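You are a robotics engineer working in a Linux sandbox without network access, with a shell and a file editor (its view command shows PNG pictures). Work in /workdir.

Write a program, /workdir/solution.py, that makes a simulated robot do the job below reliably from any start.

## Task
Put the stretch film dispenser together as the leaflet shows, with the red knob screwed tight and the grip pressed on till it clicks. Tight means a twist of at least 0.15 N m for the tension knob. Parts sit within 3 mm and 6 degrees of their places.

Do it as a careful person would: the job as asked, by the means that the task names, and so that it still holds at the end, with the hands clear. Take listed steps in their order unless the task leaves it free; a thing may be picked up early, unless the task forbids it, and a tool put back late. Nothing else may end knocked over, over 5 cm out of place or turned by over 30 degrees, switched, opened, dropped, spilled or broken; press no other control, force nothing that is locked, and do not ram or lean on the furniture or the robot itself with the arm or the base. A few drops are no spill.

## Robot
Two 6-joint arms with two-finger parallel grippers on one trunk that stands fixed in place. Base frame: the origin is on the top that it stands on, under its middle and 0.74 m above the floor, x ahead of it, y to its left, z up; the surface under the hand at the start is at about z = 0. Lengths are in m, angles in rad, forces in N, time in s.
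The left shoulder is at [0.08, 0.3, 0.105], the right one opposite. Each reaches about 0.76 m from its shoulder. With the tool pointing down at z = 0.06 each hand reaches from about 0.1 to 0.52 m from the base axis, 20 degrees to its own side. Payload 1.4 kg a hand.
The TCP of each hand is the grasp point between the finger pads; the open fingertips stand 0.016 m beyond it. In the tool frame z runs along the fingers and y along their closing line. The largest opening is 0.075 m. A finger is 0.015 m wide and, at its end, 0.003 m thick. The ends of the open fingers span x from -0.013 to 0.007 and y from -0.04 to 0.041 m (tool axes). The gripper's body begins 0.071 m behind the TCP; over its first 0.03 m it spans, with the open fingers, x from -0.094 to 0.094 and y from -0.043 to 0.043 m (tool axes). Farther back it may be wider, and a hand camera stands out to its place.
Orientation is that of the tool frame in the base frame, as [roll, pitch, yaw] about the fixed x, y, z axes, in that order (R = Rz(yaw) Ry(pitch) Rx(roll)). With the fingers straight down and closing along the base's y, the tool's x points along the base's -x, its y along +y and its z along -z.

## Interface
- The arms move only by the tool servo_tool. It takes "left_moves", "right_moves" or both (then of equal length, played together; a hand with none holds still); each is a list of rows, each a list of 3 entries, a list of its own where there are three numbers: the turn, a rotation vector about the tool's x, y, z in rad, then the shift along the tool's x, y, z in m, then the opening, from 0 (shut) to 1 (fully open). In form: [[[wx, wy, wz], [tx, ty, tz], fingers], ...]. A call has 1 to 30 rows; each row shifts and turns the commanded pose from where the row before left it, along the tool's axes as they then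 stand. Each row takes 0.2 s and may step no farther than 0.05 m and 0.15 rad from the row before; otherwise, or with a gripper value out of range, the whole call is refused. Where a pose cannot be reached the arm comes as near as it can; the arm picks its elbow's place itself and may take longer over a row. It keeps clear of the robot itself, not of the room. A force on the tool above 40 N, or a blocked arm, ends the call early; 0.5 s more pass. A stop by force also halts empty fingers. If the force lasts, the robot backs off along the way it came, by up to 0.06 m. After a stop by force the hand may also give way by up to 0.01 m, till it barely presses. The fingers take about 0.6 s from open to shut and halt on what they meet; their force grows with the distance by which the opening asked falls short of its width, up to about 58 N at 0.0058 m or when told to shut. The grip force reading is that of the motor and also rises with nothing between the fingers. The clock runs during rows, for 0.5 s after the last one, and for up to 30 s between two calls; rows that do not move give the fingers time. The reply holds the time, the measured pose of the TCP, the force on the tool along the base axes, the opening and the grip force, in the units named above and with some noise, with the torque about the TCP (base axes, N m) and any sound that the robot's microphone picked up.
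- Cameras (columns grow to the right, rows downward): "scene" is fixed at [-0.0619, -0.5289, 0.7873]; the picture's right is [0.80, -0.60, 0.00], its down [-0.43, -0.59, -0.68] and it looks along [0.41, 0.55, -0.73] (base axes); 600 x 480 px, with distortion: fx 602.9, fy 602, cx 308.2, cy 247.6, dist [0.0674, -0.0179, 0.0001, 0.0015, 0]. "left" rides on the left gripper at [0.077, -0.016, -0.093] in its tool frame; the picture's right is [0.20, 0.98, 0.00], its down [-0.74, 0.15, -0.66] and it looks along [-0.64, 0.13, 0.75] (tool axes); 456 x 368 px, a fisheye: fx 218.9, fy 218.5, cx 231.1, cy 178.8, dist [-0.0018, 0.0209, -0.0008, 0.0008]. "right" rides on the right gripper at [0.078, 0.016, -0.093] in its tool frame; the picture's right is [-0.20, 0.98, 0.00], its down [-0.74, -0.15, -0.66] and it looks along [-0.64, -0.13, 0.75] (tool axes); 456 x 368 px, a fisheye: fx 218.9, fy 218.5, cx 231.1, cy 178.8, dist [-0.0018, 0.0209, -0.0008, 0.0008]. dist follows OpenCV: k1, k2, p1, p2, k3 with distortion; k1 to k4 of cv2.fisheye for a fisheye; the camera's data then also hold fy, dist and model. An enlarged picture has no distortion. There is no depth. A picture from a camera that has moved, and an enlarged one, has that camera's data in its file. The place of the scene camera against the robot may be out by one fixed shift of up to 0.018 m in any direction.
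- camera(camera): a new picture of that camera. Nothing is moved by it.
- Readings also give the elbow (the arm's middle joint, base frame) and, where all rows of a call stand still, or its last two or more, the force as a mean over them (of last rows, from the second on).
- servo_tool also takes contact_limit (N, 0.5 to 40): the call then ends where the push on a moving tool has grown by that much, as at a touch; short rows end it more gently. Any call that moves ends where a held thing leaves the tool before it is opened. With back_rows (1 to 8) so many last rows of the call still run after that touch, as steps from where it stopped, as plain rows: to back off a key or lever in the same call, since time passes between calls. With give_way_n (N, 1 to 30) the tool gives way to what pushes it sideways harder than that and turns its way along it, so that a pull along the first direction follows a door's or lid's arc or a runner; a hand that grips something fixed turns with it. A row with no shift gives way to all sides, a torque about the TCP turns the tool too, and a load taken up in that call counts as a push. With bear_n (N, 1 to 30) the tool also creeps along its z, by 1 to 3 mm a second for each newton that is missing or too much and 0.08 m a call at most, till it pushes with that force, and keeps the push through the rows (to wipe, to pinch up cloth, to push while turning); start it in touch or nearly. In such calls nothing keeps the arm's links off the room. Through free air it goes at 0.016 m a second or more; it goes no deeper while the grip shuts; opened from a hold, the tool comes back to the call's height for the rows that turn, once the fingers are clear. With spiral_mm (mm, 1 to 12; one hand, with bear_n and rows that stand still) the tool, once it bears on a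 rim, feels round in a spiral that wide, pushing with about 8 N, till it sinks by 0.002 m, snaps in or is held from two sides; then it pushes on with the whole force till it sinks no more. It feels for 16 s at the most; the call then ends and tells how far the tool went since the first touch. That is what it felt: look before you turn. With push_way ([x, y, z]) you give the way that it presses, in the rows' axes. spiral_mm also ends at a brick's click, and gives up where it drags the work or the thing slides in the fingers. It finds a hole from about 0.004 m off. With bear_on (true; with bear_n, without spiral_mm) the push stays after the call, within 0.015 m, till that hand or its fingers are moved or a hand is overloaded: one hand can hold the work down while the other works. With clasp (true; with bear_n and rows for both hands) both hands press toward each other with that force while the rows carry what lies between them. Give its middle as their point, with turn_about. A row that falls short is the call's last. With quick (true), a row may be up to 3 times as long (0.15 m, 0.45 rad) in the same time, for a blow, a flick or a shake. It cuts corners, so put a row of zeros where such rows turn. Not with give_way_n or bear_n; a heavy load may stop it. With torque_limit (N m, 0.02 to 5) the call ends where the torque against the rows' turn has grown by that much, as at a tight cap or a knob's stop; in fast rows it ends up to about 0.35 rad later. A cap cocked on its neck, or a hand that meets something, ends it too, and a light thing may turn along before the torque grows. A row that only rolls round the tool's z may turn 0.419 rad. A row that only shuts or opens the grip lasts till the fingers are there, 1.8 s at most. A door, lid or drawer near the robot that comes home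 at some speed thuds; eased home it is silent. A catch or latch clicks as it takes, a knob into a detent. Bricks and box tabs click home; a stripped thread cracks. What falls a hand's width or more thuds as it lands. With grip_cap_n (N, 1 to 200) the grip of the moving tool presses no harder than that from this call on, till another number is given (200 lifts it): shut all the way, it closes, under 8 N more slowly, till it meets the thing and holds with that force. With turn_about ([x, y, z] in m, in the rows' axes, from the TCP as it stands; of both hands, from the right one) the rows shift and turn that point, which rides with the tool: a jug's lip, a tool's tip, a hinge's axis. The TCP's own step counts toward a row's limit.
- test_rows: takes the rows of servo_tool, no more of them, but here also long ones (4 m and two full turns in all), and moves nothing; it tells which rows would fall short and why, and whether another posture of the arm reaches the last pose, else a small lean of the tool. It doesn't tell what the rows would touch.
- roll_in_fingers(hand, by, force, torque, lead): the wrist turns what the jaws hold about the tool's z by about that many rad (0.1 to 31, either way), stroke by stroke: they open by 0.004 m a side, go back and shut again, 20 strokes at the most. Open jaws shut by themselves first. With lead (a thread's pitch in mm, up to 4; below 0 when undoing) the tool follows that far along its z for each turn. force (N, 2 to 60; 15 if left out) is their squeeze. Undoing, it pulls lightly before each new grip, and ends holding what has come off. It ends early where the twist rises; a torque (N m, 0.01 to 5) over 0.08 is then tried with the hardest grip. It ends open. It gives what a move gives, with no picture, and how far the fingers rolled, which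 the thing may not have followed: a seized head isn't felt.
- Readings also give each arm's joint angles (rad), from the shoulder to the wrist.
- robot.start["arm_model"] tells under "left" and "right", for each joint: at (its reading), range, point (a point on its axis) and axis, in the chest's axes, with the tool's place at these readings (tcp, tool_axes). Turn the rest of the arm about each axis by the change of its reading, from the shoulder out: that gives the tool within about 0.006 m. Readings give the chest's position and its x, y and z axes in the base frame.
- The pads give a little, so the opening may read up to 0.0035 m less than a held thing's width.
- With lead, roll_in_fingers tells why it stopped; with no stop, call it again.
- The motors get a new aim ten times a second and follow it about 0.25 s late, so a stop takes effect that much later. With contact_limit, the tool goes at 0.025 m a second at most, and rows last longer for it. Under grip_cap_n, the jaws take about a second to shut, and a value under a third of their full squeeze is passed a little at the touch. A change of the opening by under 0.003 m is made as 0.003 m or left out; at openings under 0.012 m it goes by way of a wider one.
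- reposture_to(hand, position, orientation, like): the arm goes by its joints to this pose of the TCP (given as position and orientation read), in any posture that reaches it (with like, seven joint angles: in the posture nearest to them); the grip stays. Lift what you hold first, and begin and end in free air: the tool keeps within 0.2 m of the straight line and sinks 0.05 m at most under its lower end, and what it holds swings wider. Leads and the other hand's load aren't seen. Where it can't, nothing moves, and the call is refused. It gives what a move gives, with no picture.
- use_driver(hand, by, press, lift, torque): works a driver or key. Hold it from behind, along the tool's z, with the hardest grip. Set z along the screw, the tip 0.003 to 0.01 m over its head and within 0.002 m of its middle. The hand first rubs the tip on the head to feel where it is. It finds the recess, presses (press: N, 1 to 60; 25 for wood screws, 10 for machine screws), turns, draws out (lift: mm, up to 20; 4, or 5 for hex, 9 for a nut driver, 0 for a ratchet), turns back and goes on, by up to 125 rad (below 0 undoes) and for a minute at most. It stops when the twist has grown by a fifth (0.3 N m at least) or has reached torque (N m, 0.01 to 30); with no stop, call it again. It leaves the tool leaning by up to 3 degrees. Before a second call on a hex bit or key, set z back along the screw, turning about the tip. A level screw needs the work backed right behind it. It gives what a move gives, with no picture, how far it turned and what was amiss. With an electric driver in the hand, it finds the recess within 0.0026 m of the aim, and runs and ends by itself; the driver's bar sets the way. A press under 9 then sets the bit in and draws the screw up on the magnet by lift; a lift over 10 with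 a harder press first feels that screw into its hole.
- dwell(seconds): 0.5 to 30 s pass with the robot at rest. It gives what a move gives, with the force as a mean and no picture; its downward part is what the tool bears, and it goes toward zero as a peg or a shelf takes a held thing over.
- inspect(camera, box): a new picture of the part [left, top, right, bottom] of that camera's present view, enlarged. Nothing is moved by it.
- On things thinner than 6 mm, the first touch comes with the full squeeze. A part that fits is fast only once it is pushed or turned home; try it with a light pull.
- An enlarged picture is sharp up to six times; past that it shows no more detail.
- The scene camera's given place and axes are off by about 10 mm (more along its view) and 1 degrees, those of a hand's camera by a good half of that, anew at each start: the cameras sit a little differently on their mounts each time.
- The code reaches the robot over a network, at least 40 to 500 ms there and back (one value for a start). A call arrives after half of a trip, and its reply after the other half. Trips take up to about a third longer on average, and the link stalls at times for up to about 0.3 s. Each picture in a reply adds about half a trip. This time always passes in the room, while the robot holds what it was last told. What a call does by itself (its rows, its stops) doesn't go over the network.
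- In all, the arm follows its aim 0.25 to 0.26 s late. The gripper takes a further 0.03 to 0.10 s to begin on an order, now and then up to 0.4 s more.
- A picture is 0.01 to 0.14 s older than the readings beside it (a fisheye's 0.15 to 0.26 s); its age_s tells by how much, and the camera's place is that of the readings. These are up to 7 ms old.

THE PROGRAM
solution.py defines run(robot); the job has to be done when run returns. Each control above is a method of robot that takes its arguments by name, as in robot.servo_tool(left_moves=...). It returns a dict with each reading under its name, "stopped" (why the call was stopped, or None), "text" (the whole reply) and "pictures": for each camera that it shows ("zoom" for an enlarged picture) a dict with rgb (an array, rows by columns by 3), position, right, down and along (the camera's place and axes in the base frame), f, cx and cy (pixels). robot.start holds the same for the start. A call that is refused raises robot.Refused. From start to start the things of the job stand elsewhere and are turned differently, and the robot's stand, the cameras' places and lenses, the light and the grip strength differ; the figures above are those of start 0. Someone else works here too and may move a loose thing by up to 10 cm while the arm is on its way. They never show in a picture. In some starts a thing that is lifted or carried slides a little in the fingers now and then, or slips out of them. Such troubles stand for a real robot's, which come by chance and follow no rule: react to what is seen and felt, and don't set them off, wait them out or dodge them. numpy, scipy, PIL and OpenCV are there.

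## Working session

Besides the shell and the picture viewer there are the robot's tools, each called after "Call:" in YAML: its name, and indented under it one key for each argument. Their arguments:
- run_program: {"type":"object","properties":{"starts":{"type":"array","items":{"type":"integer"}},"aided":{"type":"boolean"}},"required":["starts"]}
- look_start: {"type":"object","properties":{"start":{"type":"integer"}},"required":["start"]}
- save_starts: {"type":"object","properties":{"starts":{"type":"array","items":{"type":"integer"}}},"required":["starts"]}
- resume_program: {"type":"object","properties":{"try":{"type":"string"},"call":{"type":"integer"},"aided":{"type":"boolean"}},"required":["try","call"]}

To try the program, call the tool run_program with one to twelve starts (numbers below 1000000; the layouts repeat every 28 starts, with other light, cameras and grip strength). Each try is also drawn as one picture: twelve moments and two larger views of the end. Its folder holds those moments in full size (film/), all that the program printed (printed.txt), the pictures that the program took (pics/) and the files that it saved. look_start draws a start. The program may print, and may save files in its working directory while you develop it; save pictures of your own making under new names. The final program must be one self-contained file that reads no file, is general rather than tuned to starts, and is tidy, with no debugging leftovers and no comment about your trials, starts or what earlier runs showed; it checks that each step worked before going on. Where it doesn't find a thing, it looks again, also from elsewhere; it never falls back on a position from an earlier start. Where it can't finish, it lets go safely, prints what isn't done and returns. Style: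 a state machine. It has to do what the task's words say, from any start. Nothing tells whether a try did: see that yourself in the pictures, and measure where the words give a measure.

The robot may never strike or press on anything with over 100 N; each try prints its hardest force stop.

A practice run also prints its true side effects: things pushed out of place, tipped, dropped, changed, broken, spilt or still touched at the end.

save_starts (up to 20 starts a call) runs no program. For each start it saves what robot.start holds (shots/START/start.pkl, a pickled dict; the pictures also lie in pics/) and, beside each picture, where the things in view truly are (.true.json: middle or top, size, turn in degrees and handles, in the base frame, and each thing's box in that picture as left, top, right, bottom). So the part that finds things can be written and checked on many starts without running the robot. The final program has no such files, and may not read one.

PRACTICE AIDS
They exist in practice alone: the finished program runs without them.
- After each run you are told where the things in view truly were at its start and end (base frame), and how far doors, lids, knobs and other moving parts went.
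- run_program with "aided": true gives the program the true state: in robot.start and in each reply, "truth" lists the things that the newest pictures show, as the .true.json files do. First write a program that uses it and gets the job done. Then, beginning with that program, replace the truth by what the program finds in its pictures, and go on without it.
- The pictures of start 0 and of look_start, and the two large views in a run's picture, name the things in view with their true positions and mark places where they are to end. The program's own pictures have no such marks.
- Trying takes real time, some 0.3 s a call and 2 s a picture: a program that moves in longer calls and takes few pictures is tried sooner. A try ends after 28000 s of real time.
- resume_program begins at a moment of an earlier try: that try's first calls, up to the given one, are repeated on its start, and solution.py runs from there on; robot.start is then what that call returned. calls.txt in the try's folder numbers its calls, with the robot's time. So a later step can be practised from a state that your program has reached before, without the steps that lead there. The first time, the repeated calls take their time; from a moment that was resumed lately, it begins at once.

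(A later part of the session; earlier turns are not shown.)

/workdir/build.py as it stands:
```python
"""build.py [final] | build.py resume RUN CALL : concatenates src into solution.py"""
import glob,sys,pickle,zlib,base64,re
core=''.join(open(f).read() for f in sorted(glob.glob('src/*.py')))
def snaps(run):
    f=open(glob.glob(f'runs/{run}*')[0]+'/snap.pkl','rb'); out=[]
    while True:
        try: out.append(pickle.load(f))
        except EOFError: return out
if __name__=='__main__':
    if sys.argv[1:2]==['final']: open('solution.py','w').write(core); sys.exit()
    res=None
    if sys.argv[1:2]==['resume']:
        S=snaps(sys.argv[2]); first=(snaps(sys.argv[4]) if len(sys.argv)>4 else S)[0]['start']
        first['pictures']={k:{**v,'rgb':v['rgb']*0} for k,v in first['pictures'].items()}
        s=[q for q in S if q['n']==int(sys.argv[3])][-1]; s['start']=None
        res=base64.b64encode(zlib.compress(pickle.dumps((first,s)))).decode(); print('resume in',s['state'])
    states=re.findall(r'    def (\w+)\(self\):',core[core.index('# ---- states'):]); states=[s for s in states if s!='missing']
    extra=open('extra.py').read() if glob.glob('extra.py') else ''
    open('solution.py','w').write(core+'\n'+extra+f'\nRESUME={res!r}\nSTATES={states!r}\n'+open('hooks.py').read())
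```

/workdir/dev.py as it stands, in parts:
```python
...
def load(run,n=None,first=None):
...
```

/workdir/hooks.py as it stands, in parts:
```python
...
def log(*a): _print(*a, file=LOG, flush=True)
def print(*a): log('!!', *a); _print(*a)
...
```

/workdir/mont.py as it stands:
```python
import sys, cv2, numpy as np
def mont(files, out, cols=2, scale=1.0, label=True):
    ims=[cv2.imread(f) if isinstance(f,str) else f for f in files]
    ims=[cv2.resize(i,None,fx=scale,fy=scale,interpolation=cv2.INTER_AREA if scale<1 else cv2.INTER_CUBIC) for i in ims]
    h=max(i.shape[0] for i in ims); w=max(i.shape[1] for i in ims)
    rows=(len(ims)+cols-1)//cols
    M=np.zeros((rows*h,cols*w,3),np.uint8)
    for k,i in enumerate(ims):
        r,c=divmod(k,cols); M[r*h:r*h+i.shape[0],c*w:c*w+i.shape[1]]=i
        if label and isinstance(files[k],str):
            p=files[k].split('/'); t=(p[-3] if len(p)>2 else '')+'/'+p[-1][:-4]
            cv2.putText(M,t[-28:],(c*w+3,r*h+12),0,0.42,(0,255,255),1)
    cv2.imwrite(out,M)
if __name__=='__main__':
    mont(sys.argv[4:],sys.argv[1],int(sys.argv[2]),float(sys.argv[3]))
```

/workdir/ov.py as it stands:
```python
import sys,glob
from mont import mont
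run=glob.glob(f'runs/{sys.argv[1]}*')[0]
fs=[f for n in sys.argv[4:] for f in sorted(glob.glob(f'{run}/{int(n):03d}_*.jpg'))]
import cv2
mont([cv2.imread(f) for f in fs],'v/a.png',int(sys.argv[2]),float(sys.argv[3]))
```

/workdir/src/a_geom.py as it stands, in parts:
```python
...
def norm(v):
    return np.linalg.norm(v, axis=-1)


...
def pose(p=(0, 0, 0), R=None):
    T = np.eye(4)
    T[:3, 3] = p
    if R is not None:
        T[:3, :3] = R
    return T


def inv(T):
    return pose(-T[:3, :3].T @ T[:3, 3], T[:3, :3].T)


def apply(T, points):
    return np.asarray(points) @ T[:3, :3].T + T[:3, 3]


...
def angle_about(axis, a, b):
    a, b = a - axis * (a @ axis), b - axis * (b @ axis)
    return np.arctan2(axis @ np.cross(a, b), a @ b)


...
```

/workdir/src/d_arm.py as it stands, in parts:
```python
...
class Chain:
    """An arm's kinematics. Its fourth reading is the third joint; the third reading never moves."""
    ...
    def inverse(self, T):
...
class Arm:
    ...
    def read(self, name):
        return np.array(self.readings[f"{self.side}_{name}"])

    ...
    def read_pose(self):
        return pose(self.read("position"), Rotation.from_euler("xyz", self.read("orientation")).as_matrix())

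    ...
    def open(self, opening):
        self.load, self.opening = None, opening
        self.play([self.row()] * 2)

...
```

View /workdir/v/a.png

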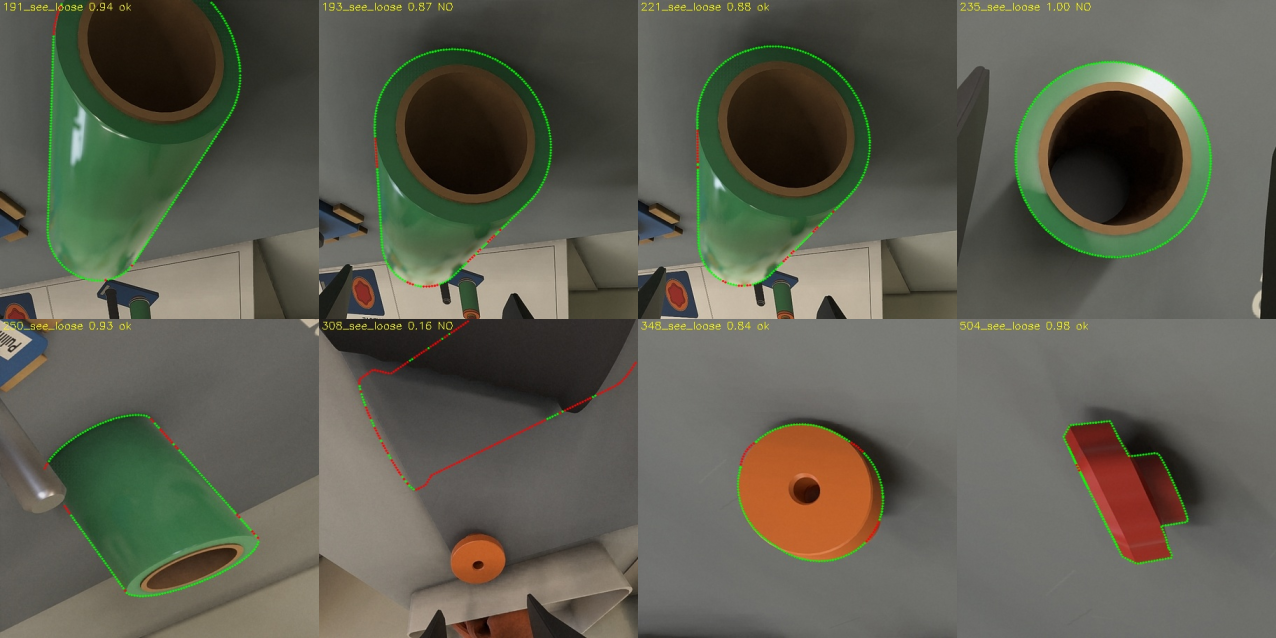

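```bash
cd /workdir && f() { awk -v a=$2 -v b=$3 '{ if (match($0,/^ #[0-9]+/)) n=substr($0,3,RLENGTH-2)+0; else if (match($0,/^[0-9]+_/)) n=substr($0,1,RLENGTH-1)+0; if (n>=a && n<=b) print }' runs/$1/log.txt | sed -E "s/ +/ /g; s/\['head pan[^']*'\]//" | grep -vE "${4:-XXXX}" | cut -c1-175; }; declare -f f > fn.sh; f 019_start45 129 258 "travel|park|^ #.* line|miss" | head -70
```

```text
 #129 227.1s l open<thread n2 [409.4 331. 140.9] F [0.1, -1.2, -1.2] Tz 0.05 w 0.0749 0.0 
!! Setback: forced drop
== recover black core plug left call 129 cpu 30
== choose black core plug left call 129 cpu 30
== survey black core plug left call 129 cpu 30
132_see_loose ok 0.93 n173 left black core plug [416.7 329.3 37.9] shift [-6.1 -0.7 25.9] lean 179 h 43 err [ 22.8 -12.6 -1.6] ttilt 180
== choose black core plug left call 132 cpu 30
== pick black core plug left call 132 cpu 30
134_see_loose ok 0.91 n188 left black core plug [412. 329.8 35.3] shift [-4.7 0.5 -2.6] lean 179 h 25 err [ 18.1 -12.1 -4.2] ttilt 180
135_see_loose NO 0.99 n206 left stretch film roll [452. 267. 5.4] shift [-4.2 6.1 -3.1] lean 1 h -81 err [ 15. -14.5 -6.6] ttilt 0
137_see_loose ok 0.92 n194 left black core plug [411.6 329.7 35.3] shift [-0.5 -0.2 -0. ] lean 180 h 20 err [ 17.6 -12.3 -4.2] ttilt 180
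 #142 248.9s l shut<pick n3 {'grip_cap_n': 40} [393.3 336.8 40.5] F [-0.2, -0.5, -0.8] Tz -0.02 w 0.0564 37.0 
144_see_load ok 1.00 n184 left black core plug held [0.9 0.1 3.4] axis [-30.4 -0.2] err [ 17.1 -12. -3.6] ttilt 179
== relay black core plug left call 144 cpu 33
146_see_load ok 0.91 n164 left black core plug held [0.5 0.1 3.9] axis [-30.2 0. ] err [ 20.3 -10.1 2.1] ttilt 104
 #149 263.1s l open<relay n2 [253.1 297.8 39. ] F [0.1, 0.7, 1.1] Tz -0.02 w 0.0749 0.0 
151_see_loose ok 0.95 n143 left black core plug [286. 256.8 40.2] shift [ 11.7 -25.5 28.2] lean 179 h -28 err [ 19.2 -10.3 0.7] ttilt 180
== choose black core plug left call 151 cpu 37
== pick black core plug left call 151 cpu 37
155_see_loose ok 0.90 n152 right black core plug [293.5 252.5 43.5] shift [ 7.5 -4.3 3.4] lean 179 h 29 err [ 26.7 -14.4 4. ] ttilt 180
157_see_loose ok 0.85 n152 right black core plug [294.4 252.5 43.7] shift [0.9 0.1 0.2] lean 179 h 38 err [ 27.6 -14.3 4.2] ttilt 180
 #162 291.2s r shut<pick n3 {'grip_cap_n': 40} [254.5 278.3 56.2] F [0.9, 5.9, 0.3] Tz 0.0 w 0.0554 36.6 
!! Setback: a pose is out of reach
== recover black core plug right call 162 cpu 38
== relay black core plug right call 163 cpu 39
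166_see_load ok 0.90 n161 right black core plug held [0.2 0.2 3.1] axis [44.7 -0.9] err [ 1.1 -17. -1.3] ttilt 98
 #169 309.5s r open<relay n2 [288.5 -29. 44. ] F [-0.2, 0.3, 0.8] Tz -0.02 w 0.0746 0.1 
171_see_loose ok 1.00 n161 right black core plug [264.6 -19.7 37.8] shift [-16.9 20.8 25.8] lean 155 h 154 err [ -1.6 -14.1 -0.4] ttilt 180
== choose black core plug right call 171 cpu 42
== pick black core plug right call 171 cpu 42
174_see_loose ok 1.00 n210 right black core plug [266. -18. 37.8] shift [ 1.4 1.6 -0.1] lean 164 h 127 err [ 2.7 -12.1 -1.2] ttilt 180
176_see_loose ok 0.90 n192 right black core plug [264.6 -18.6 37.3] shift [-1.4 -0.6 -0.5] lean 164 h 84 err [ 4. -12. -1.7] ttilt 180
== choose black core plug right call 176 cpu 44
== pick black core plug right call 176 cpu 44
178_see_loose ok 1.00 n211 right black core plug [266.7 -20.1 38.4] shift [ 2.1 -1.4 1.1] lean 164 h 106 err [ 4.7 -13.6 -0.7] ttilt 180
180_see_loose ok 0.99 n208 right black core plug [267.1 -19.3 37.3] shift [ 0.4 0.8 -1.1] lean 164 h 142 err [ 3.3 -14. -1.7] ttilt 180
== choose black core plug right call 180 cpu 45
== pick black core plug right call 180 cpu 45
183_see_loose ok 0.92 n162 right black core plug [267.4 -20.7 38.8] shift [ 0.2 -1.4 1.6] lean 179 h -90 err [ 6.4 -17.8 -0.6] ttilt 180
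== choose black core plug right call 183 cpu 47
== pick black core plug right call 183 cpu 47
185_see_loose ok 0.87 n150 right black core plug [269.1 -17.3 39.1] shift [1.7 3.4 0.2] lean 179 h 35 err [ 8.2 -14.2 -0.4] ttilt 180
187_see_loose ok 0.91 n163 right black core plug [268.7 -16.9 39.1] shift [-0.4 0.4 -0. ] lean 179 h 48 err [ 7.9 -13.8 -0.4] ttilt 180
 #190 353.2s r shut<pick n3 {'grip_cap_n': 40} [252.3 5.3 49.3] F [0.4, -0.2, 0.4] Tz 0.0 w 0.0558 35.1 
192_see_load ok 0.84 n151 right black core plug held [-5.4 0.1 1.3] axis [45.4 -0.4] err [ 7. -14. 0.9] ttilt 179
== relay black core plug right call 192 cpu 48
195_see_load ok 0.94 n171 right black core plug held [-5.3 0.1 1.3] axis [45.5 -0.4] err [ 0.9 -16.2 -0.8] ttilt 98
 #198 368.1s r open<relay n2 [270.8 -31.5 44.9] F [-0.3, 0.4, -0.5] Tz 0.01 w 0.0746 0.1 
200_see_loose ok 1.00 n161 right black core plug [243.6 -32.1 38.5] shift [-23.4 15.2 26.5] lean 155 h 174 err [ -1. -14.5 0.3] ttilt 180
== choose black core plug right call 200 cpu 50
== pick black core plug right call 200 cpu 50
203_see_loose ok 1.00 n210 right black core plug [243.3 -30.6 37.8] shift [-0.3 1.5 -0.8] lean 163 h 129 err [ 1.8 -10.6 -1.2] ttilt 180
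205_see_loose ok 0.99 n207 right black core plug [242.9 -29.6 38.4] shift [-0.4 1.1 0.6] lean 179 h -140 err [ 3.6 -12.7 -1.1] ttilt 180
 #210 392.1s r retrace<come_down n8 [219.6 -5.1 98.9] F [-0.3, 0.3, -1.0] Tz 0.04 w 0.0746 0.0 
!! Setback: something is in the way of the right fingers
== recover black core plug right call 210 cpu 54
== choose black core plug right call 210 cpu 54
== pick black core plug right call 210 cpu 54
213_see_loose ok 1.00 n210 right black core plug [242.8 -31.1 38.2] shift [-0. -1.5 -0.2] lean 179 h -171 err [ 3.6 -14.1 -1.3] ttilt 180
215_see_loose ok 1.00 n211 right black core plug [242.2 -31.9 38.6] shift [-0.6 -0.8 0.4] lean 179 h 159 err [ 3. -14.8 -0.9] ttilt 180
 #220 409.5s r shut<pick n3 {'grip_cap_n': 40} [236.1 -9.4 39.9] F [-0.9, -1.2, -0.3] Tz -0.01 w 0.0568 36.9 
222_see_load ok 1.00 n180 right black core plug held [1. 0.1 1.5] axis [-29.2 -0.6] err [ 2.4 -14.7 -0.2] ttilt 180
== relay black core plug right call 222 cpu 55
224_see_load ok 1.00 n177 right black core plug held [1. 0.1 1.5] axis [-28.9 -0.5] err [ 4.2 -19.5 -0.4] ttilt 105
!! Setback: the black core plug is not in the hand
== recover black core plug right call 225 cpu 56
== choose black core plug right call 225 cpu 56
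== survey black core plug right call 225 cpu 56
230_see_loose NO 0.33 n58 left black core plug [478.2 310.4 43.7] shift [29.1 -5.8 4.7] lean 138 h 176 err [112.1 339. 0.7] ttilt 121
231_see_loose NO 0.00 n0 left black core plug [160.5 519.8 39.6] shift [-0. 0. 0.] lean 121 h 69 err [-192.3 558.5 -0.3] ttilt 121
```

```bash
cd /workdir && . ./fn.sh; f 019_start45 205 210 "travel|park" | head -20; echo; f 019_start45 483 490 "travel|park" | head -20; echo;  f 019_start45 532 596 "travel|park|== (choose|recover|survey)" | head -70
```

```text
205_see_loose ok 0.99 n207 right black core plug [242.9 -29.6 38.4] shift [-0.4 1.1 0.6] lean 179 h -140 err [ 3.6 -12.7 -1.1] ttilt 180
 #206 387.5s r line<line n4 [220.2 -7. 49.4] F [-0.8, -0.9, 5.2] Tz -0.14 w 0.0746 0.0 
 miss [-1.5 1.5 6.4] [ 0.7 -0.2 0.3]
 #207 388.3s r line<line n2 [220.3 -6.2 49. ] F [-1.4, 0.3, 6.9] Tz -0.24 w 0.0746 0.1 
 miss [-1.4 2.3 8.9] [ 0.5 -0.1 0.6]
 #208 389.1s r line<line n2 [220.3 -6.2 49. ] F [-1.1, 0.1, 7.1] Tz -0.2 w 0.0746 0.0 
 miss [-1.4 2.3 8.9] [ 0.5 -0.1 0.6]
 #209 389.9s r line<line n2 [220.3 -6.2 49. ] F [-1.3, 0.5, 7.5] Tz -0.18 w 0.0746 0.1 
 miss [-1.4 2.3 8.9] [ 0.5 -0.1 0.6]
 #210 392.1s r retrace<come_down n8 [219.6 -5.1 98.9] F [-0.3, 0.3, -1.0] Tz 0.04 w 0.0746 0.0 
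!! Setback: something is in the way of the right fingers
== recover black core plug right call 210 cpu 54
== choose black core plug right call 210 cpu 54
== pick black core plug right call 210 cpu 54

 #483 806.3s r line<line n5 [282.8 37.7 49. ] F [-0.9, -4.3, -1.8] Tz 0.0 w 0.0726 0.1 
 miss [-0.1 0.1 -1.2] [-0.6 -0.2 -0.2]
 #484 807.3s r line<line n2 [283.4 37.5 44.9] F [-0.7, 0.4, -0.3] Tz -0.04 w 0.0726 0.0 
 miss [ 0.4 -0.2 -2.4] [-0.1 0.1 -0. ]
 #485 808.3s r line<line n2 [283.4 37.9 46.7] F [0.7, 2.0, 0.2] Tz -0.02 w 0.0726 0.0 
 miss [ 0.5 0.2 -0.6] [-0.1 -0. 0. ]
 #486 810.3s r shut<pick n3 {'grip_cap_n': 40} [282.8 37.7 47.5] F [0.0, 0.9, -0.4] Tz 0.0 w 0.0538 36.6 
 #487 812.1s r line<line n6 [281.3 35.1 77.5] F [0.3, 0.1, -1.0] Tz 0.03 w 0.0538 36.8 
 miss [-1.4 -2. -5. ] [-0.4 0.3 0.1] foot [ -16.2 -102.1 44.6]
488_see_load ok 0.83 n142 right orange core plug held [-14. 0.1 27.6] axis [27.6 -0.5] err [ 8.4 -18.9 0.4] ttilt 60
== relay orange core plug right call 488 cpu 103
!! Setback: the orange core plug is not in the hand
== recover orange core plug right call 489 cpu 106
== choose orange core plug right call 489 cpu 106
== survey orange core plug right call 489 cpu 106

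532_see_fitted ok 0.99 n150 right orange core plug -0.3 [0.367, 0.115, 0.129] 0
== pick thrust collar left call 532 cpu 113
535_see_loose ok 0.93 n143 left thrust collar [468. -69.7 2. ] shift [ 1. 6.4 -9.4] lean 0 h 154 err [ 5. -20.7 -10.5] ttilt 0
 #536 888.5s l line<line n5 [462.6 -38.8 46.1] F [-5.1, 4.3, 0.9] Tz 0.02 w 0.0472 0.1 
 miss [-0.3 -1.4 14.4] [-0.8 -1.1 0.2]
537_see_loose ok 0.89 n47 left thrust collar [498.2 -97.2 20.5] shift [ 30.2 -27.5 18.5] lean 6 h 25 err [ 35.6 -48. 7.9] ttilt 0
== pick thrust collar left call 537 cpu 115
541_see_loose ok 0.96 n68 right thrust collar [465.9 -77. 11. ] shift [-32.3 20.2 -9.4] lean 2 h 173 err [ 2.8 -28. -1.5] ttilt 0
== pick thrust collar right call 541 cpu 118
545_see_loose ok 0.95 n143 left thrust collar [471.3 -72.4 9.7] shift [ 5.4 4.6 -1.3] lean 2 h 152 err [ 8.2 -23.4 -2.8] ttilt 0
 #546 923.8s l line<line n5 [464.3 -42.7 37.2] F [-1.0, 0.2, 0.3] Tz 0.03 w 0.0472 0.1 
 miss [-2. -2.9 -2.5] [ 0.3 0.2 -0.3]
547_see_loose ok 0.97 n141 left thrust collar [471.5 -70.6 9.3] shift [ 0.1 1.8 -0.4] lean 1 h 143 err [ 8.4 -21.6 -3.2] ttilt 0
 #548 925.1s l line<line n2 [465.7 -36.3 27.3] F [0.8, -0.1, 1.1] Tz 0.06 w 0.0472 0.0 
 miss [-0.7 1.7 -2.7] [0.3 0.4 0.3]
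 #549 926.1s l line<line n2 [466.3 -37.5 27. ] F [0.7, -0.3, 0.2] Tz 0.04 w 0.0472 0.0 
 miss [-0.1 0.5 0.1] [-0. 0.1 0.1]
 #550 928.0s l shut<pick n3 {'grip_cap_n': 40} [466.5 -38.3 27.7] F [1.0, -1.5, 0.5] Tz 0.02 w 0.0287 36.6 
 #551 930.8s l line<line n6 [467. -38.8 60.9] F [0.9, -0.5, 0.1] Tz -0.06 w 0.0 0.1 stopped in row 6 (left hand): the held thing left the tool; the commanded pose i 
!! Setback: the thrust collar is not in the hand
 #552 932.6s l line<line n6 [467.4 -38.3 107.1] F [0.1, 0.0, -0.8] Tz 0.03 w 0.0472 0.1 
 miss [ 0.3 0.6 -2.5] [0.3 0.4 0.1]
556_see_frame ok 0.82 n355 {'dark': 0.15, 'blue': 0.93, 'steel': 0.98, 'orange': 0.96, 'green': 0.69} left shift at tip [-2.6 6.9 -2.1] tilt [ 0.1 -0.3] err [ 12.4 -10.2 -2. ]
557_see_fitted NO 0.36 n24 left thrust collar 16.2 [0.464, -0.047, 0.017] 0
560_see_loose ok 0.91 n73 left thrust collar [470.8 -70.7 12.5] shift [-2.1 0.3 0.5] lean 0 h 145 err [ 6.8 -23.7 0. ] ttilt 0
== pick thrust collar left call 560 cpu 120
562_see_loose ok 0.92 n136 left thrust collar [471.4 -68.5 10.1] shift [ 0.5 2.2 -2.4] lean 1 h 163 err [ 7.3 -21.4 -2.4] ttilt 0
 #563 952.1s l line<line n5 [463.5 -39.6 42. ] F [1.2, -1.9, 0.6] Tz 0.01 w 0.0472 0.0 
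 miss [ 1.2 -1.9 4. ] [-0.4 -0.2 0.4]
564_see_loose ok 0.89 n127 left thrust collar [471.3 -68.4 10.1] shift [-0.1 0.1 0. ] lean 1 h 153 err [ 7.2 -21.4 -2.4] ttilt 0
 #565 953.3s l line<line n2 [460.1 -37.4 27. ] F [-3.9, 2.0, -1.1] Tz 0.02 w 0.0472 0.0 
 miss [-2.4 -0.2 -1.8] [ 0.1 -0.1 -0.4]
 #566 954.3s l line<line n2 [462.4 -36.2 27.3] F [0.4, -0.4, -0.4] Tz 0.02 w 0.0472 0.1 
 miss [-0. 1. 1.6] [-0.1 -0.2 0. ]
 #567 955.3s l line<line n2 [463.5 -38.2 29.4] F [-1.5, 1.1, -0.4] Tz 0.03 w 0.0472 0.0 
 miss [ 1. -1.1 3.7] [-0.2 -0.4 -0. ]
 #568 956.3s l line<line n2 [463.4 -37.7 27.2] F [-0.4, -0.9, 0.3] Tz 0.03 w 0.0472 0.1 
 miss [ 0.9 -0.5 1.5] [-0.2 -0.2 0. ]
 #569 958.3s l shut<pick n3 {'grip_cap_n': 40} [462.5 -37.2 26.8] F [0.2, 0.8, 0.3] Tz 0.0 w 0.0281 36.8 
 #570 960.0s l line<line n6 [462.7 -36.2 52.1] F [2.2, -2.2, -0.3] Tz 0.03 w 0.0 0.1 stopped in row 5 (left hand): the held thing left the tool; the commanded pose i 
!! Setback: the thrust collar is not in the hand
573_see_frame ok 0.82 n354 {'dark': 0.15, 'blue': 0.9, 'steel': 1.0, 'orange': 0.95, 'green': 0.76} left shift at tip [-2.5 6. -2.2] tilt [ 0. -0.3] err [ 12.6 -11.1 -2.2] tti
574_see_fitted NO 0.34 n22 left thrust collar 3.4 [0.461, -0.045, 0.017] 0
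577_see_loose ok 0.91 n74 left thrust collar [467.3 -69.4 12.7] shift [-2.5 1.3 0.7] lean 1 h 141 err [ 6.3 -24.4 0.2] ttilt 0
== pick thrust collar left call 577 cpu 122
579_see_loose ok 0.95 n150 left thrust collar [461.5 -59.4 -4.7] shift [ -5.8 10. -17.5] lean 1 h -94 err [ 0.5 -14.5 -17.2] ttilt 0
== pick thrust collar left call 579 cpu 123
581_see_loose ok 1.00 n59 left thrust collar [481.5 -76.6 21. ] shift [ 20. -17.1 25.7] lean 3 h 20 err [ 20.7 -31.5 8.5] ttilt 0
== pick thrust collar left call 581 cpu 125
583_see_loose ok 0.93 n154 left thrust collar [468.6 -65.8 10.9] shift [-12.9 10.8 -10.1] lean 2 h -177 err [ 7.5 -20.8 -1.6] ttilt 0
== pick thrust collar left call 583 cpu 126
585_see_loose ok 0.95 n142 left thrust collar [470.7 -67.2 9.4] shift [ 2.1 -1.4 -1.5] lean 2 h 156 err [ 9.6 -22.1 -3.1] ttilt 0
 #586 991.9s l line<line n6 [465.6 -35.3 40.9] F [-0.5, 0.0, 0.4] Tz 0.04 w 0.0465 0.0 
 miss [ 0.7 -0.6 1.6] [ 0. -0.1 0. ]
587_see_loose ok 0.96 n140 left thrust collar [469.3 -67.2 9.2] shift [-1.4 -0.1 -0.2] lean 1 h 150 err [ 8.2 -22.2 -3.3] ttilt 0
 #588 993.1s l line<line n2 [462.3 -34.3 27.4] F [1.3, -1.2, 0.5] Tz 0.0 w 0.0465 0.0 
 miss [-0.6 0.9 -2.4] [-0.2 0.3 -0.4]
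 #589 994.1s l line<line n2 [463. -33.8 26.7] F [-1.0, 1.1, 0.1] Tz 0.01 w 0.0465 0.2 
 miss [ 0.2 1.4 -0.1] [ 0. 0.3 -0.1]
 #590 995.1s l line<line n2 [463.6 -35.9 27.1] F [-0.1, 0.0, -0.2] Tz -0.04 w 0.0465 0.1 
 miss [ 0.6 -0.8 0.3] [ 0.1 -0.3 0.2]
 #591 996.1s l line<line n2 [462.6 -35.4 26.9] F [-0.3, 0.1, 0.8] Tz 0.0 w 0.0465 0.0 
 miss [-0.4 -0.2 0.1] [ 0.2 -0. 0.2]
 #592 998.0s l shut<pick n3 {'grip_cap_n': 40} [462.1 -35.2 25.6] F [-2.0, 0.2, 0.5] Tz 0.03 w 0.029 36.6 
 #593 1000.0s l line<line n6 [460.2 -33.9 53.9] F [0.3, 1.1, -0.6] Tz 0.0 w 0.029 36.4 
 miss [-2. 1.5 -6.9] [0.6 0.6 0. ] foot [ 134.1 -157.3 23.8]
594_see_load ok 1.00 n120 left thrust collar held [-0.4 -0.1 17.9] axis [-24.7 0.2] err [ 6.6 -22.2 -1. ] ttilt 1
== thread thrust collar left call 594 cpu 127
 DROP thrust collar [420. -51.7 149.4] extra 45
 #596 1008.3s l open<thread n2 [425.5 -26.5 141.9] F [0.0, -0.1, -0.5] Tz -0.03 w 0.0746 0.0 ['heard: thud']
```

```bash
cd /workdir && python3 ov.py 019_start45 4 0.7 535 537 547 564 579 581 587 594; cat > t23.py <<'EOF'
import re,glob,numpy as np
for name,tip in (('brake disc',5),('thrust collar',5),('black core plug',11),('orange core plug',25),('tension knob',7)):
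    out=[]
    for f in sorted(glob.glob('runs/01[789]*/log.txt')):
        L=open(f).read().split('\n'); after=False
        for l in L:
            if 'shut<pick' in l: after=True; w=re.search(r' w (\S+)',l)[1]
            m=re.search(name+r' held \[(.*?)\] axis \[(.*?)\]',l)
            if m and after:
                h=np.array(m[1].split(),float); a=np.radians(float(m[2].split()[0])); ax=np.array([np.sin(a),0,-np.cos(a)]); d=np.array([-2,0,16])-h
                out.append((d@ax,d@np.array([np.cos(a),0,np.sin(a)]),float(w)*1e3))
            if 'see_load' in l or 'Setback' in l: after=False
    o=np.array(out); print(name,tip,len(o),'height',np.round(np.percentile(o[:,0],[0,10,50,90,100]),1),'aside',np.round(np.percentile(o[:,1],[0,10,50,90,100]),1),'w',np.round(np.percentile(o[:,2],[0,10,50,90,100]),1))
EOF
python3 t23.py
```

```text
brake disc 5 27 height [2.7 3.6 4.  4.6 4.8] aside [-1.6 -1.3 -0.5  0.8  1. ] w [41.5 41.5 42.5 42.8 42.9]
thrust collar 5 34 height [2.1 2.3 3.4 5.7 7. ] aside [-3.1 -2.1 -1.   0.3  7.8] w [28.  28.1 28.5 29.  29. ]
black core plug 11 30 height [-11.2   0.6  10.4  11.1  12.3] aside [-9.7 -1.7 -0.7  0.8 12.9] w [35.2 35.3 35.9 55.9 56.8]
orange core plug 25 47 height [15.2 22.7 23.8 25.4 28. ] aside [-6.3 -1.2  0.1  1.   5.3] w [53.  53.2 54.4 54.8 55. ]
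tension knob 7 46 height [ 3.6  4.6  5.7  7.3 20.1] aside [-10.3  -2.3  -1.2  -0.    6.5] w [36.4 36.5 36.6 36.8 42. ]
```

View /workdir/v/a.png

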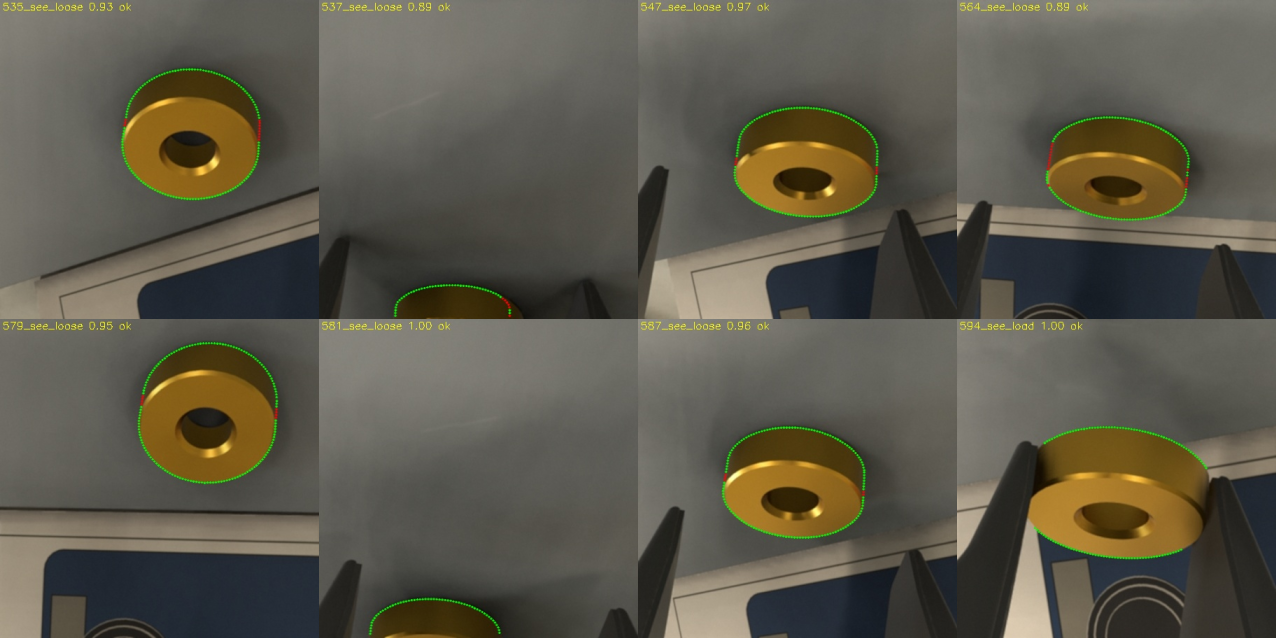

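```bash
cd /workdir && cat > t24.py <<'EOF'
from dev import *
job,D=load('019_start45',587); a=job.left
np.set_printoptions(precision=3)
print(np.degrees(a.offsets))
for n in [533,534,535,536,537,538,544,545,546,547,578,579,580,581,582,583,584,585]:
    d=D[n]; r=d['r']
    if 'left_position' in r: a.readings.update(r)
    pic=list(r['pictures'].values())[0] if r.get('pictures') else None
    q=np.array(a.readings['left_joint angles'])[Chain.JOINTS]; qi=a.chain.inverse(a.read_pose)
    print(n,d['call'][:6],len(d['kw'].get('left_moves',[])),r.get('clock'),'left_position' in r,a.read_pose[:3,3]*1e3,q,'ik-q',np.abs(qi-q).max().round(3),'tilt',round(np.degrees(np.arcsin(-a.read_pose[2,0]))),pic and (pic.get('age_s'),(np.array(pic['position'])-(a.read_pose@a.given_mount)[:3,3])*1e3))
EOF
python3 t24.py; . ./fn.sh; f 019_start45 533 538 | head; f 019_start45 578 583 | head -20
```

```text
[ 1.688  0.989 -1.29  -3.089 -0.879  2.329]
533 servo_ 0 881.7 True [366.2 125.4 196.4] [ 0.539  0.058  1.51   1.093  1.59  -0.091] ik-q 0.001 tilt 27 None
534 servo_ 21 886.7 True [463.3 -40.4  79.9] [ 0.707  1.037  0.445  1.309  1.564 -0.101] ik-q 0.015 tilt 20 None
535 inspec 0 None False [463.3 -40.4  79.9] [ 0.707  1.037  0.445  1.309  1.564 -0.101] ik-q 0.015 tilt 20 (0.231, array([-0.257,  0.979,  0.152]))
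536 servo_ 5 888.5 True [462.6 -38.8  46.1] [ 0.703  0.88   0.883  0.99   1.555 -0.12 ] ik-q 0.002 tilt 22 None
537 inspec 0 None False [462.6 -38.8  46.1] [ 0.703  0.88   0.883  0.99   1.555 -0.12 ] ik-q 0.002 tilt 22 (0.23, array([-1.316,  2.01 , -1.906]))
538 servo_ 30 898.0 True [370.9 348.6 290.4] [-0.138 -0.105  1.33   1.258  1.595 -0.037] ik-q 0.001 tilt 38 None
544 servo_ 5 922.0 True [459.5 -44.4  83.1] [ 0.719  0.944  0.616  1.199  1.553 -0.157] ik-q 0.001 tilt 22 None
545 inspec 0 None False [459.5 -44.4  83.1] [ 0.719  0.944  0.616  1.199  1.553 -0.157] ik-q 0.001 tilt 22 (0.249, array([-0.428,  0.896, -0.028]))
546 servo_ 5 923.8 True [464.3 -42.7  37.2] [ 0.707  0.911  0.86   0.988  1.543 -0.157] ik-q 0.003 tilt 22 None
547 inspec 0 None False [464.3 -42.7  37.2] [ 0.707  0.911  0.86   0.988  1.543 -0.157] ik-q 0.003 tilt 22 (0.248, array([-0.267,  1.238, -0.509]))
578 servo_ 25 976.8 True [461.6 -39.5  90.5] [0.731 1.042 0.396 1.356 1.749 0.33 ] ik-q 0.003 tilt 22 None
579 inspec 0 None False [461.6 -39.5  90.5] [0.731 1.042 0.396 1.356 1.749 0.33 ] ik-q 0.003 tilt 22 (0.249, array([-0.58 ,  0.634, -0.554]))
580 servo_ 8 979.7 True [448.6 -24.8  49.6] [0.719 0.908 0.806 1.136 1.677 0.134] ik-q 0.001 tilt 17 None
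581 inspec 0 None False [448.6 -24.8  49.6] [0.719 0.908 0.806 1.136 1.677 0.134] ik-q 0.001 tilt 17 (0.255, array([-0.586,  0.422, -0.267]))
582 servo_ 15 984.6 True [475.8 -51.8 100.3] [0.815 0.808 0.874 0.965 2.112 0.707] ik-q 0.002 tilt 41 None
583 inspec 0 None False [475.8 -51.8 100.3] [0.815 0.808 0.874 0.965 2.112 0.707] ik-q 0.002 tilt 41 (0.26, array([-0.776,  0.156, -0.976]))
584 servo_ 12 989.8 True [461.6 -35.6  88.1] [0.717 0.909 0.661 1.183 1.648 0.033] ik-q 0.002 tilt 22 None
585 inspec 0 None False [461.6 -35.6  88.1] [0.717 0.909 0.661 1.183 1.648 0.033] ik-q 0.002 tilt 22 (0.25, array([-0.77 ,  0.945, -0.453]))
 #533 881.7s r travel<park n20 [ 298.3 -387.2 269.4] F [0.5, 0.6, 1.2] Tz 0.03 w 0.0726 0.0 
 #534 886.7s l travel<pick n21 [463.3 -40.4 79.9] F [-2.8, 2.2, -0.2] Tz -0.06 w 0.0472 0.1 
535_see_loose ok 0.93 n143 left thrust collar [468. -69.7 2. ] shift [ 1. 6.4 -9.4] lean 0 h 154 err [ 5. -20.7 -10.5] ttilt 0
 #536 888.5s l line<line n5 [462.6 -38.8 46.1] F [-5.1, 4.3, 0.9] Tz 0.02 w 0.0472 0.1 
 miss [-0.3 -1.4 14.4] [-0.8 -1.1 0.2]
537_see_loose ok 0.89 n47 left thrust collar [498.2 -97.2 20.5] shift [ 30.2 -27.5 18.5] lean 6 h 25 err [ 35.6 -48. 7.9] ttilt 0
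== choose thrust collar left call 537 cpu 115
== pick thrust collar left call 537 cpu 115
 #538 898.0s l travel<park n30 [370.9 348.6 290.4] F [-1.9, 0.6, -3.1] Tz -0.06 w 0.0472 0.0 
 #578 976.8s l travel<pick n25 [461.6 -39.5 90.5] F [2.6, -1.6, 2.1] Tz -0.02 w 0.0465 0.0 
579_see_loose ok 0.95 n150 left thrust collar [461.5 -59.4 -4.7] shift [ -5.8 10. -17.5] lean 1 h -94 err [ 0.5 -14.5 -17.2] ttilt 0
== choose thrust collar left call 579 cpu 123
== pick thrust collar left call 579 cpu 123
 #580 979.7s l travel<pick n8 [448.6 -24.8 49.6] F [-4.2, 3.2, -1.5] Tz 0.02 w 0.0465 0.0 
581_see_loose ok 1.00 n59 left thrust collar [481.5 -76.6 21. ] shift [ 20. -17.1 25.7] lean 3 h 20 err [ 20.7 -31.5 8.5] ttilt 0
== choose thrust collar left call 581 cpu 125
== pick thrust collar left call 581 cpu 125
 #582 984.6s l travel<pick n15 [475.8 -51.8 100.3] F [0.1, -1.3, 1.4] Tz -0.01 w 0.0465 0.1 
583_see_loose ok 0.93 n154 left thrust collar [468.6 -65.8 10.9] shift [-12.9 10.8 -10.1] lean 2 h -177 err [ 7.5 -20.8 -1.6] ttilt 0
== choose thrust collar left call 583 cpu 126
== pick thrust collar left call 583 cpu 126
```

```bash
cd /workdir && cat > t25.py <<'EOF'
from dev import *
import re
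job,D=load('019_start45',587); a=job.left; c=a.chain
P,A=c.points,c.axes; up,fo=P[2]-P[1],P[3]-P[2]
print('range',np.round(c.range,2).tolist(),'straight at',round(c.at[2]-angle_about(A[1],up,fo),3),norm(up),norm(fo))
rows=[]
for run in sorted(glob.glob('runs/01[89]*')):
    D=pickle.load(open(run+'/dump.pkl','rb')); last={}; prev={}
    for d in D:
        r=d['r']
        if d['call']=='servo_tool':
            side='left' if 'left_moves' in d['kw'] else 'right'
            prev[side]=last.get(side,r); last[side]=r; rest=sum(norm(m[1])<1e-9 for m in d['kw'][side+'_moves'][-2:])
        elif d['call'] in('inspect','camera') and d['kw']['camera'] in last:
            side=d['kw']['camera']; pic=list(r['pictures'].values())[0]; L=last[side]
            T=pose(L[side+'_position'],Rotation.from_euler('xyz',L[side+'_orientation']).as_matrix())
            m=apply(inv(T),np.array(pic['position']))
            rows.append((run,side,d['n'],L[side+'_joint angles'][3],prev[side][side+'_joint angles'][3],*m))
import collections
by=collections.defaultdict(list)
for r in rows: by[r[0],r[1]].append(r)
out=[]
for k,v in by.items():
    M=np.array([r[5:] for r in v]); e=norm(M-np.median(M,axis=0))*1e3
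    out+=[(min(r[3],r[4]),x,r[3]) for r,x in zip(v,e)]
o=np.array(out)
for lo,hi in ((0,.45),(.45,.55),(.55,.65),(.65,.8),(.8,1),(1,1.3),(1.3,3)):
    s=o[(o[:,0]>=lo)&(o[:,0]<hi)]; print(lo,hi,len(s),np.round(np.percentile(s[:,1],[50,90,100]),2) if len(s) else '')
EOF
python3 t25.py
```

```text
range [[-2.58, 3.02], [-1.54, 2.06], [0.03, 3.05], [-1.54, 1.54], [0.03, 3.11], [-2.06, 2.06]] straight at 0.24 0.26401812437785405 0.2522101306450635
0 0.45 6 [0.5 2.  2.1]
0.45 0.55 10 [0.5 0.8 0.9]
0.55 0.65 12 [0.4 0.7 0.9]
0.65 0.8 19 [0.6 1.  1.4]
0.8 1 37 [0.5 1.4 1.7]
1 1.3 692 [0.4 0.9 1.6]
1.3 3 2531 [0.4 0.7 1.8]
```

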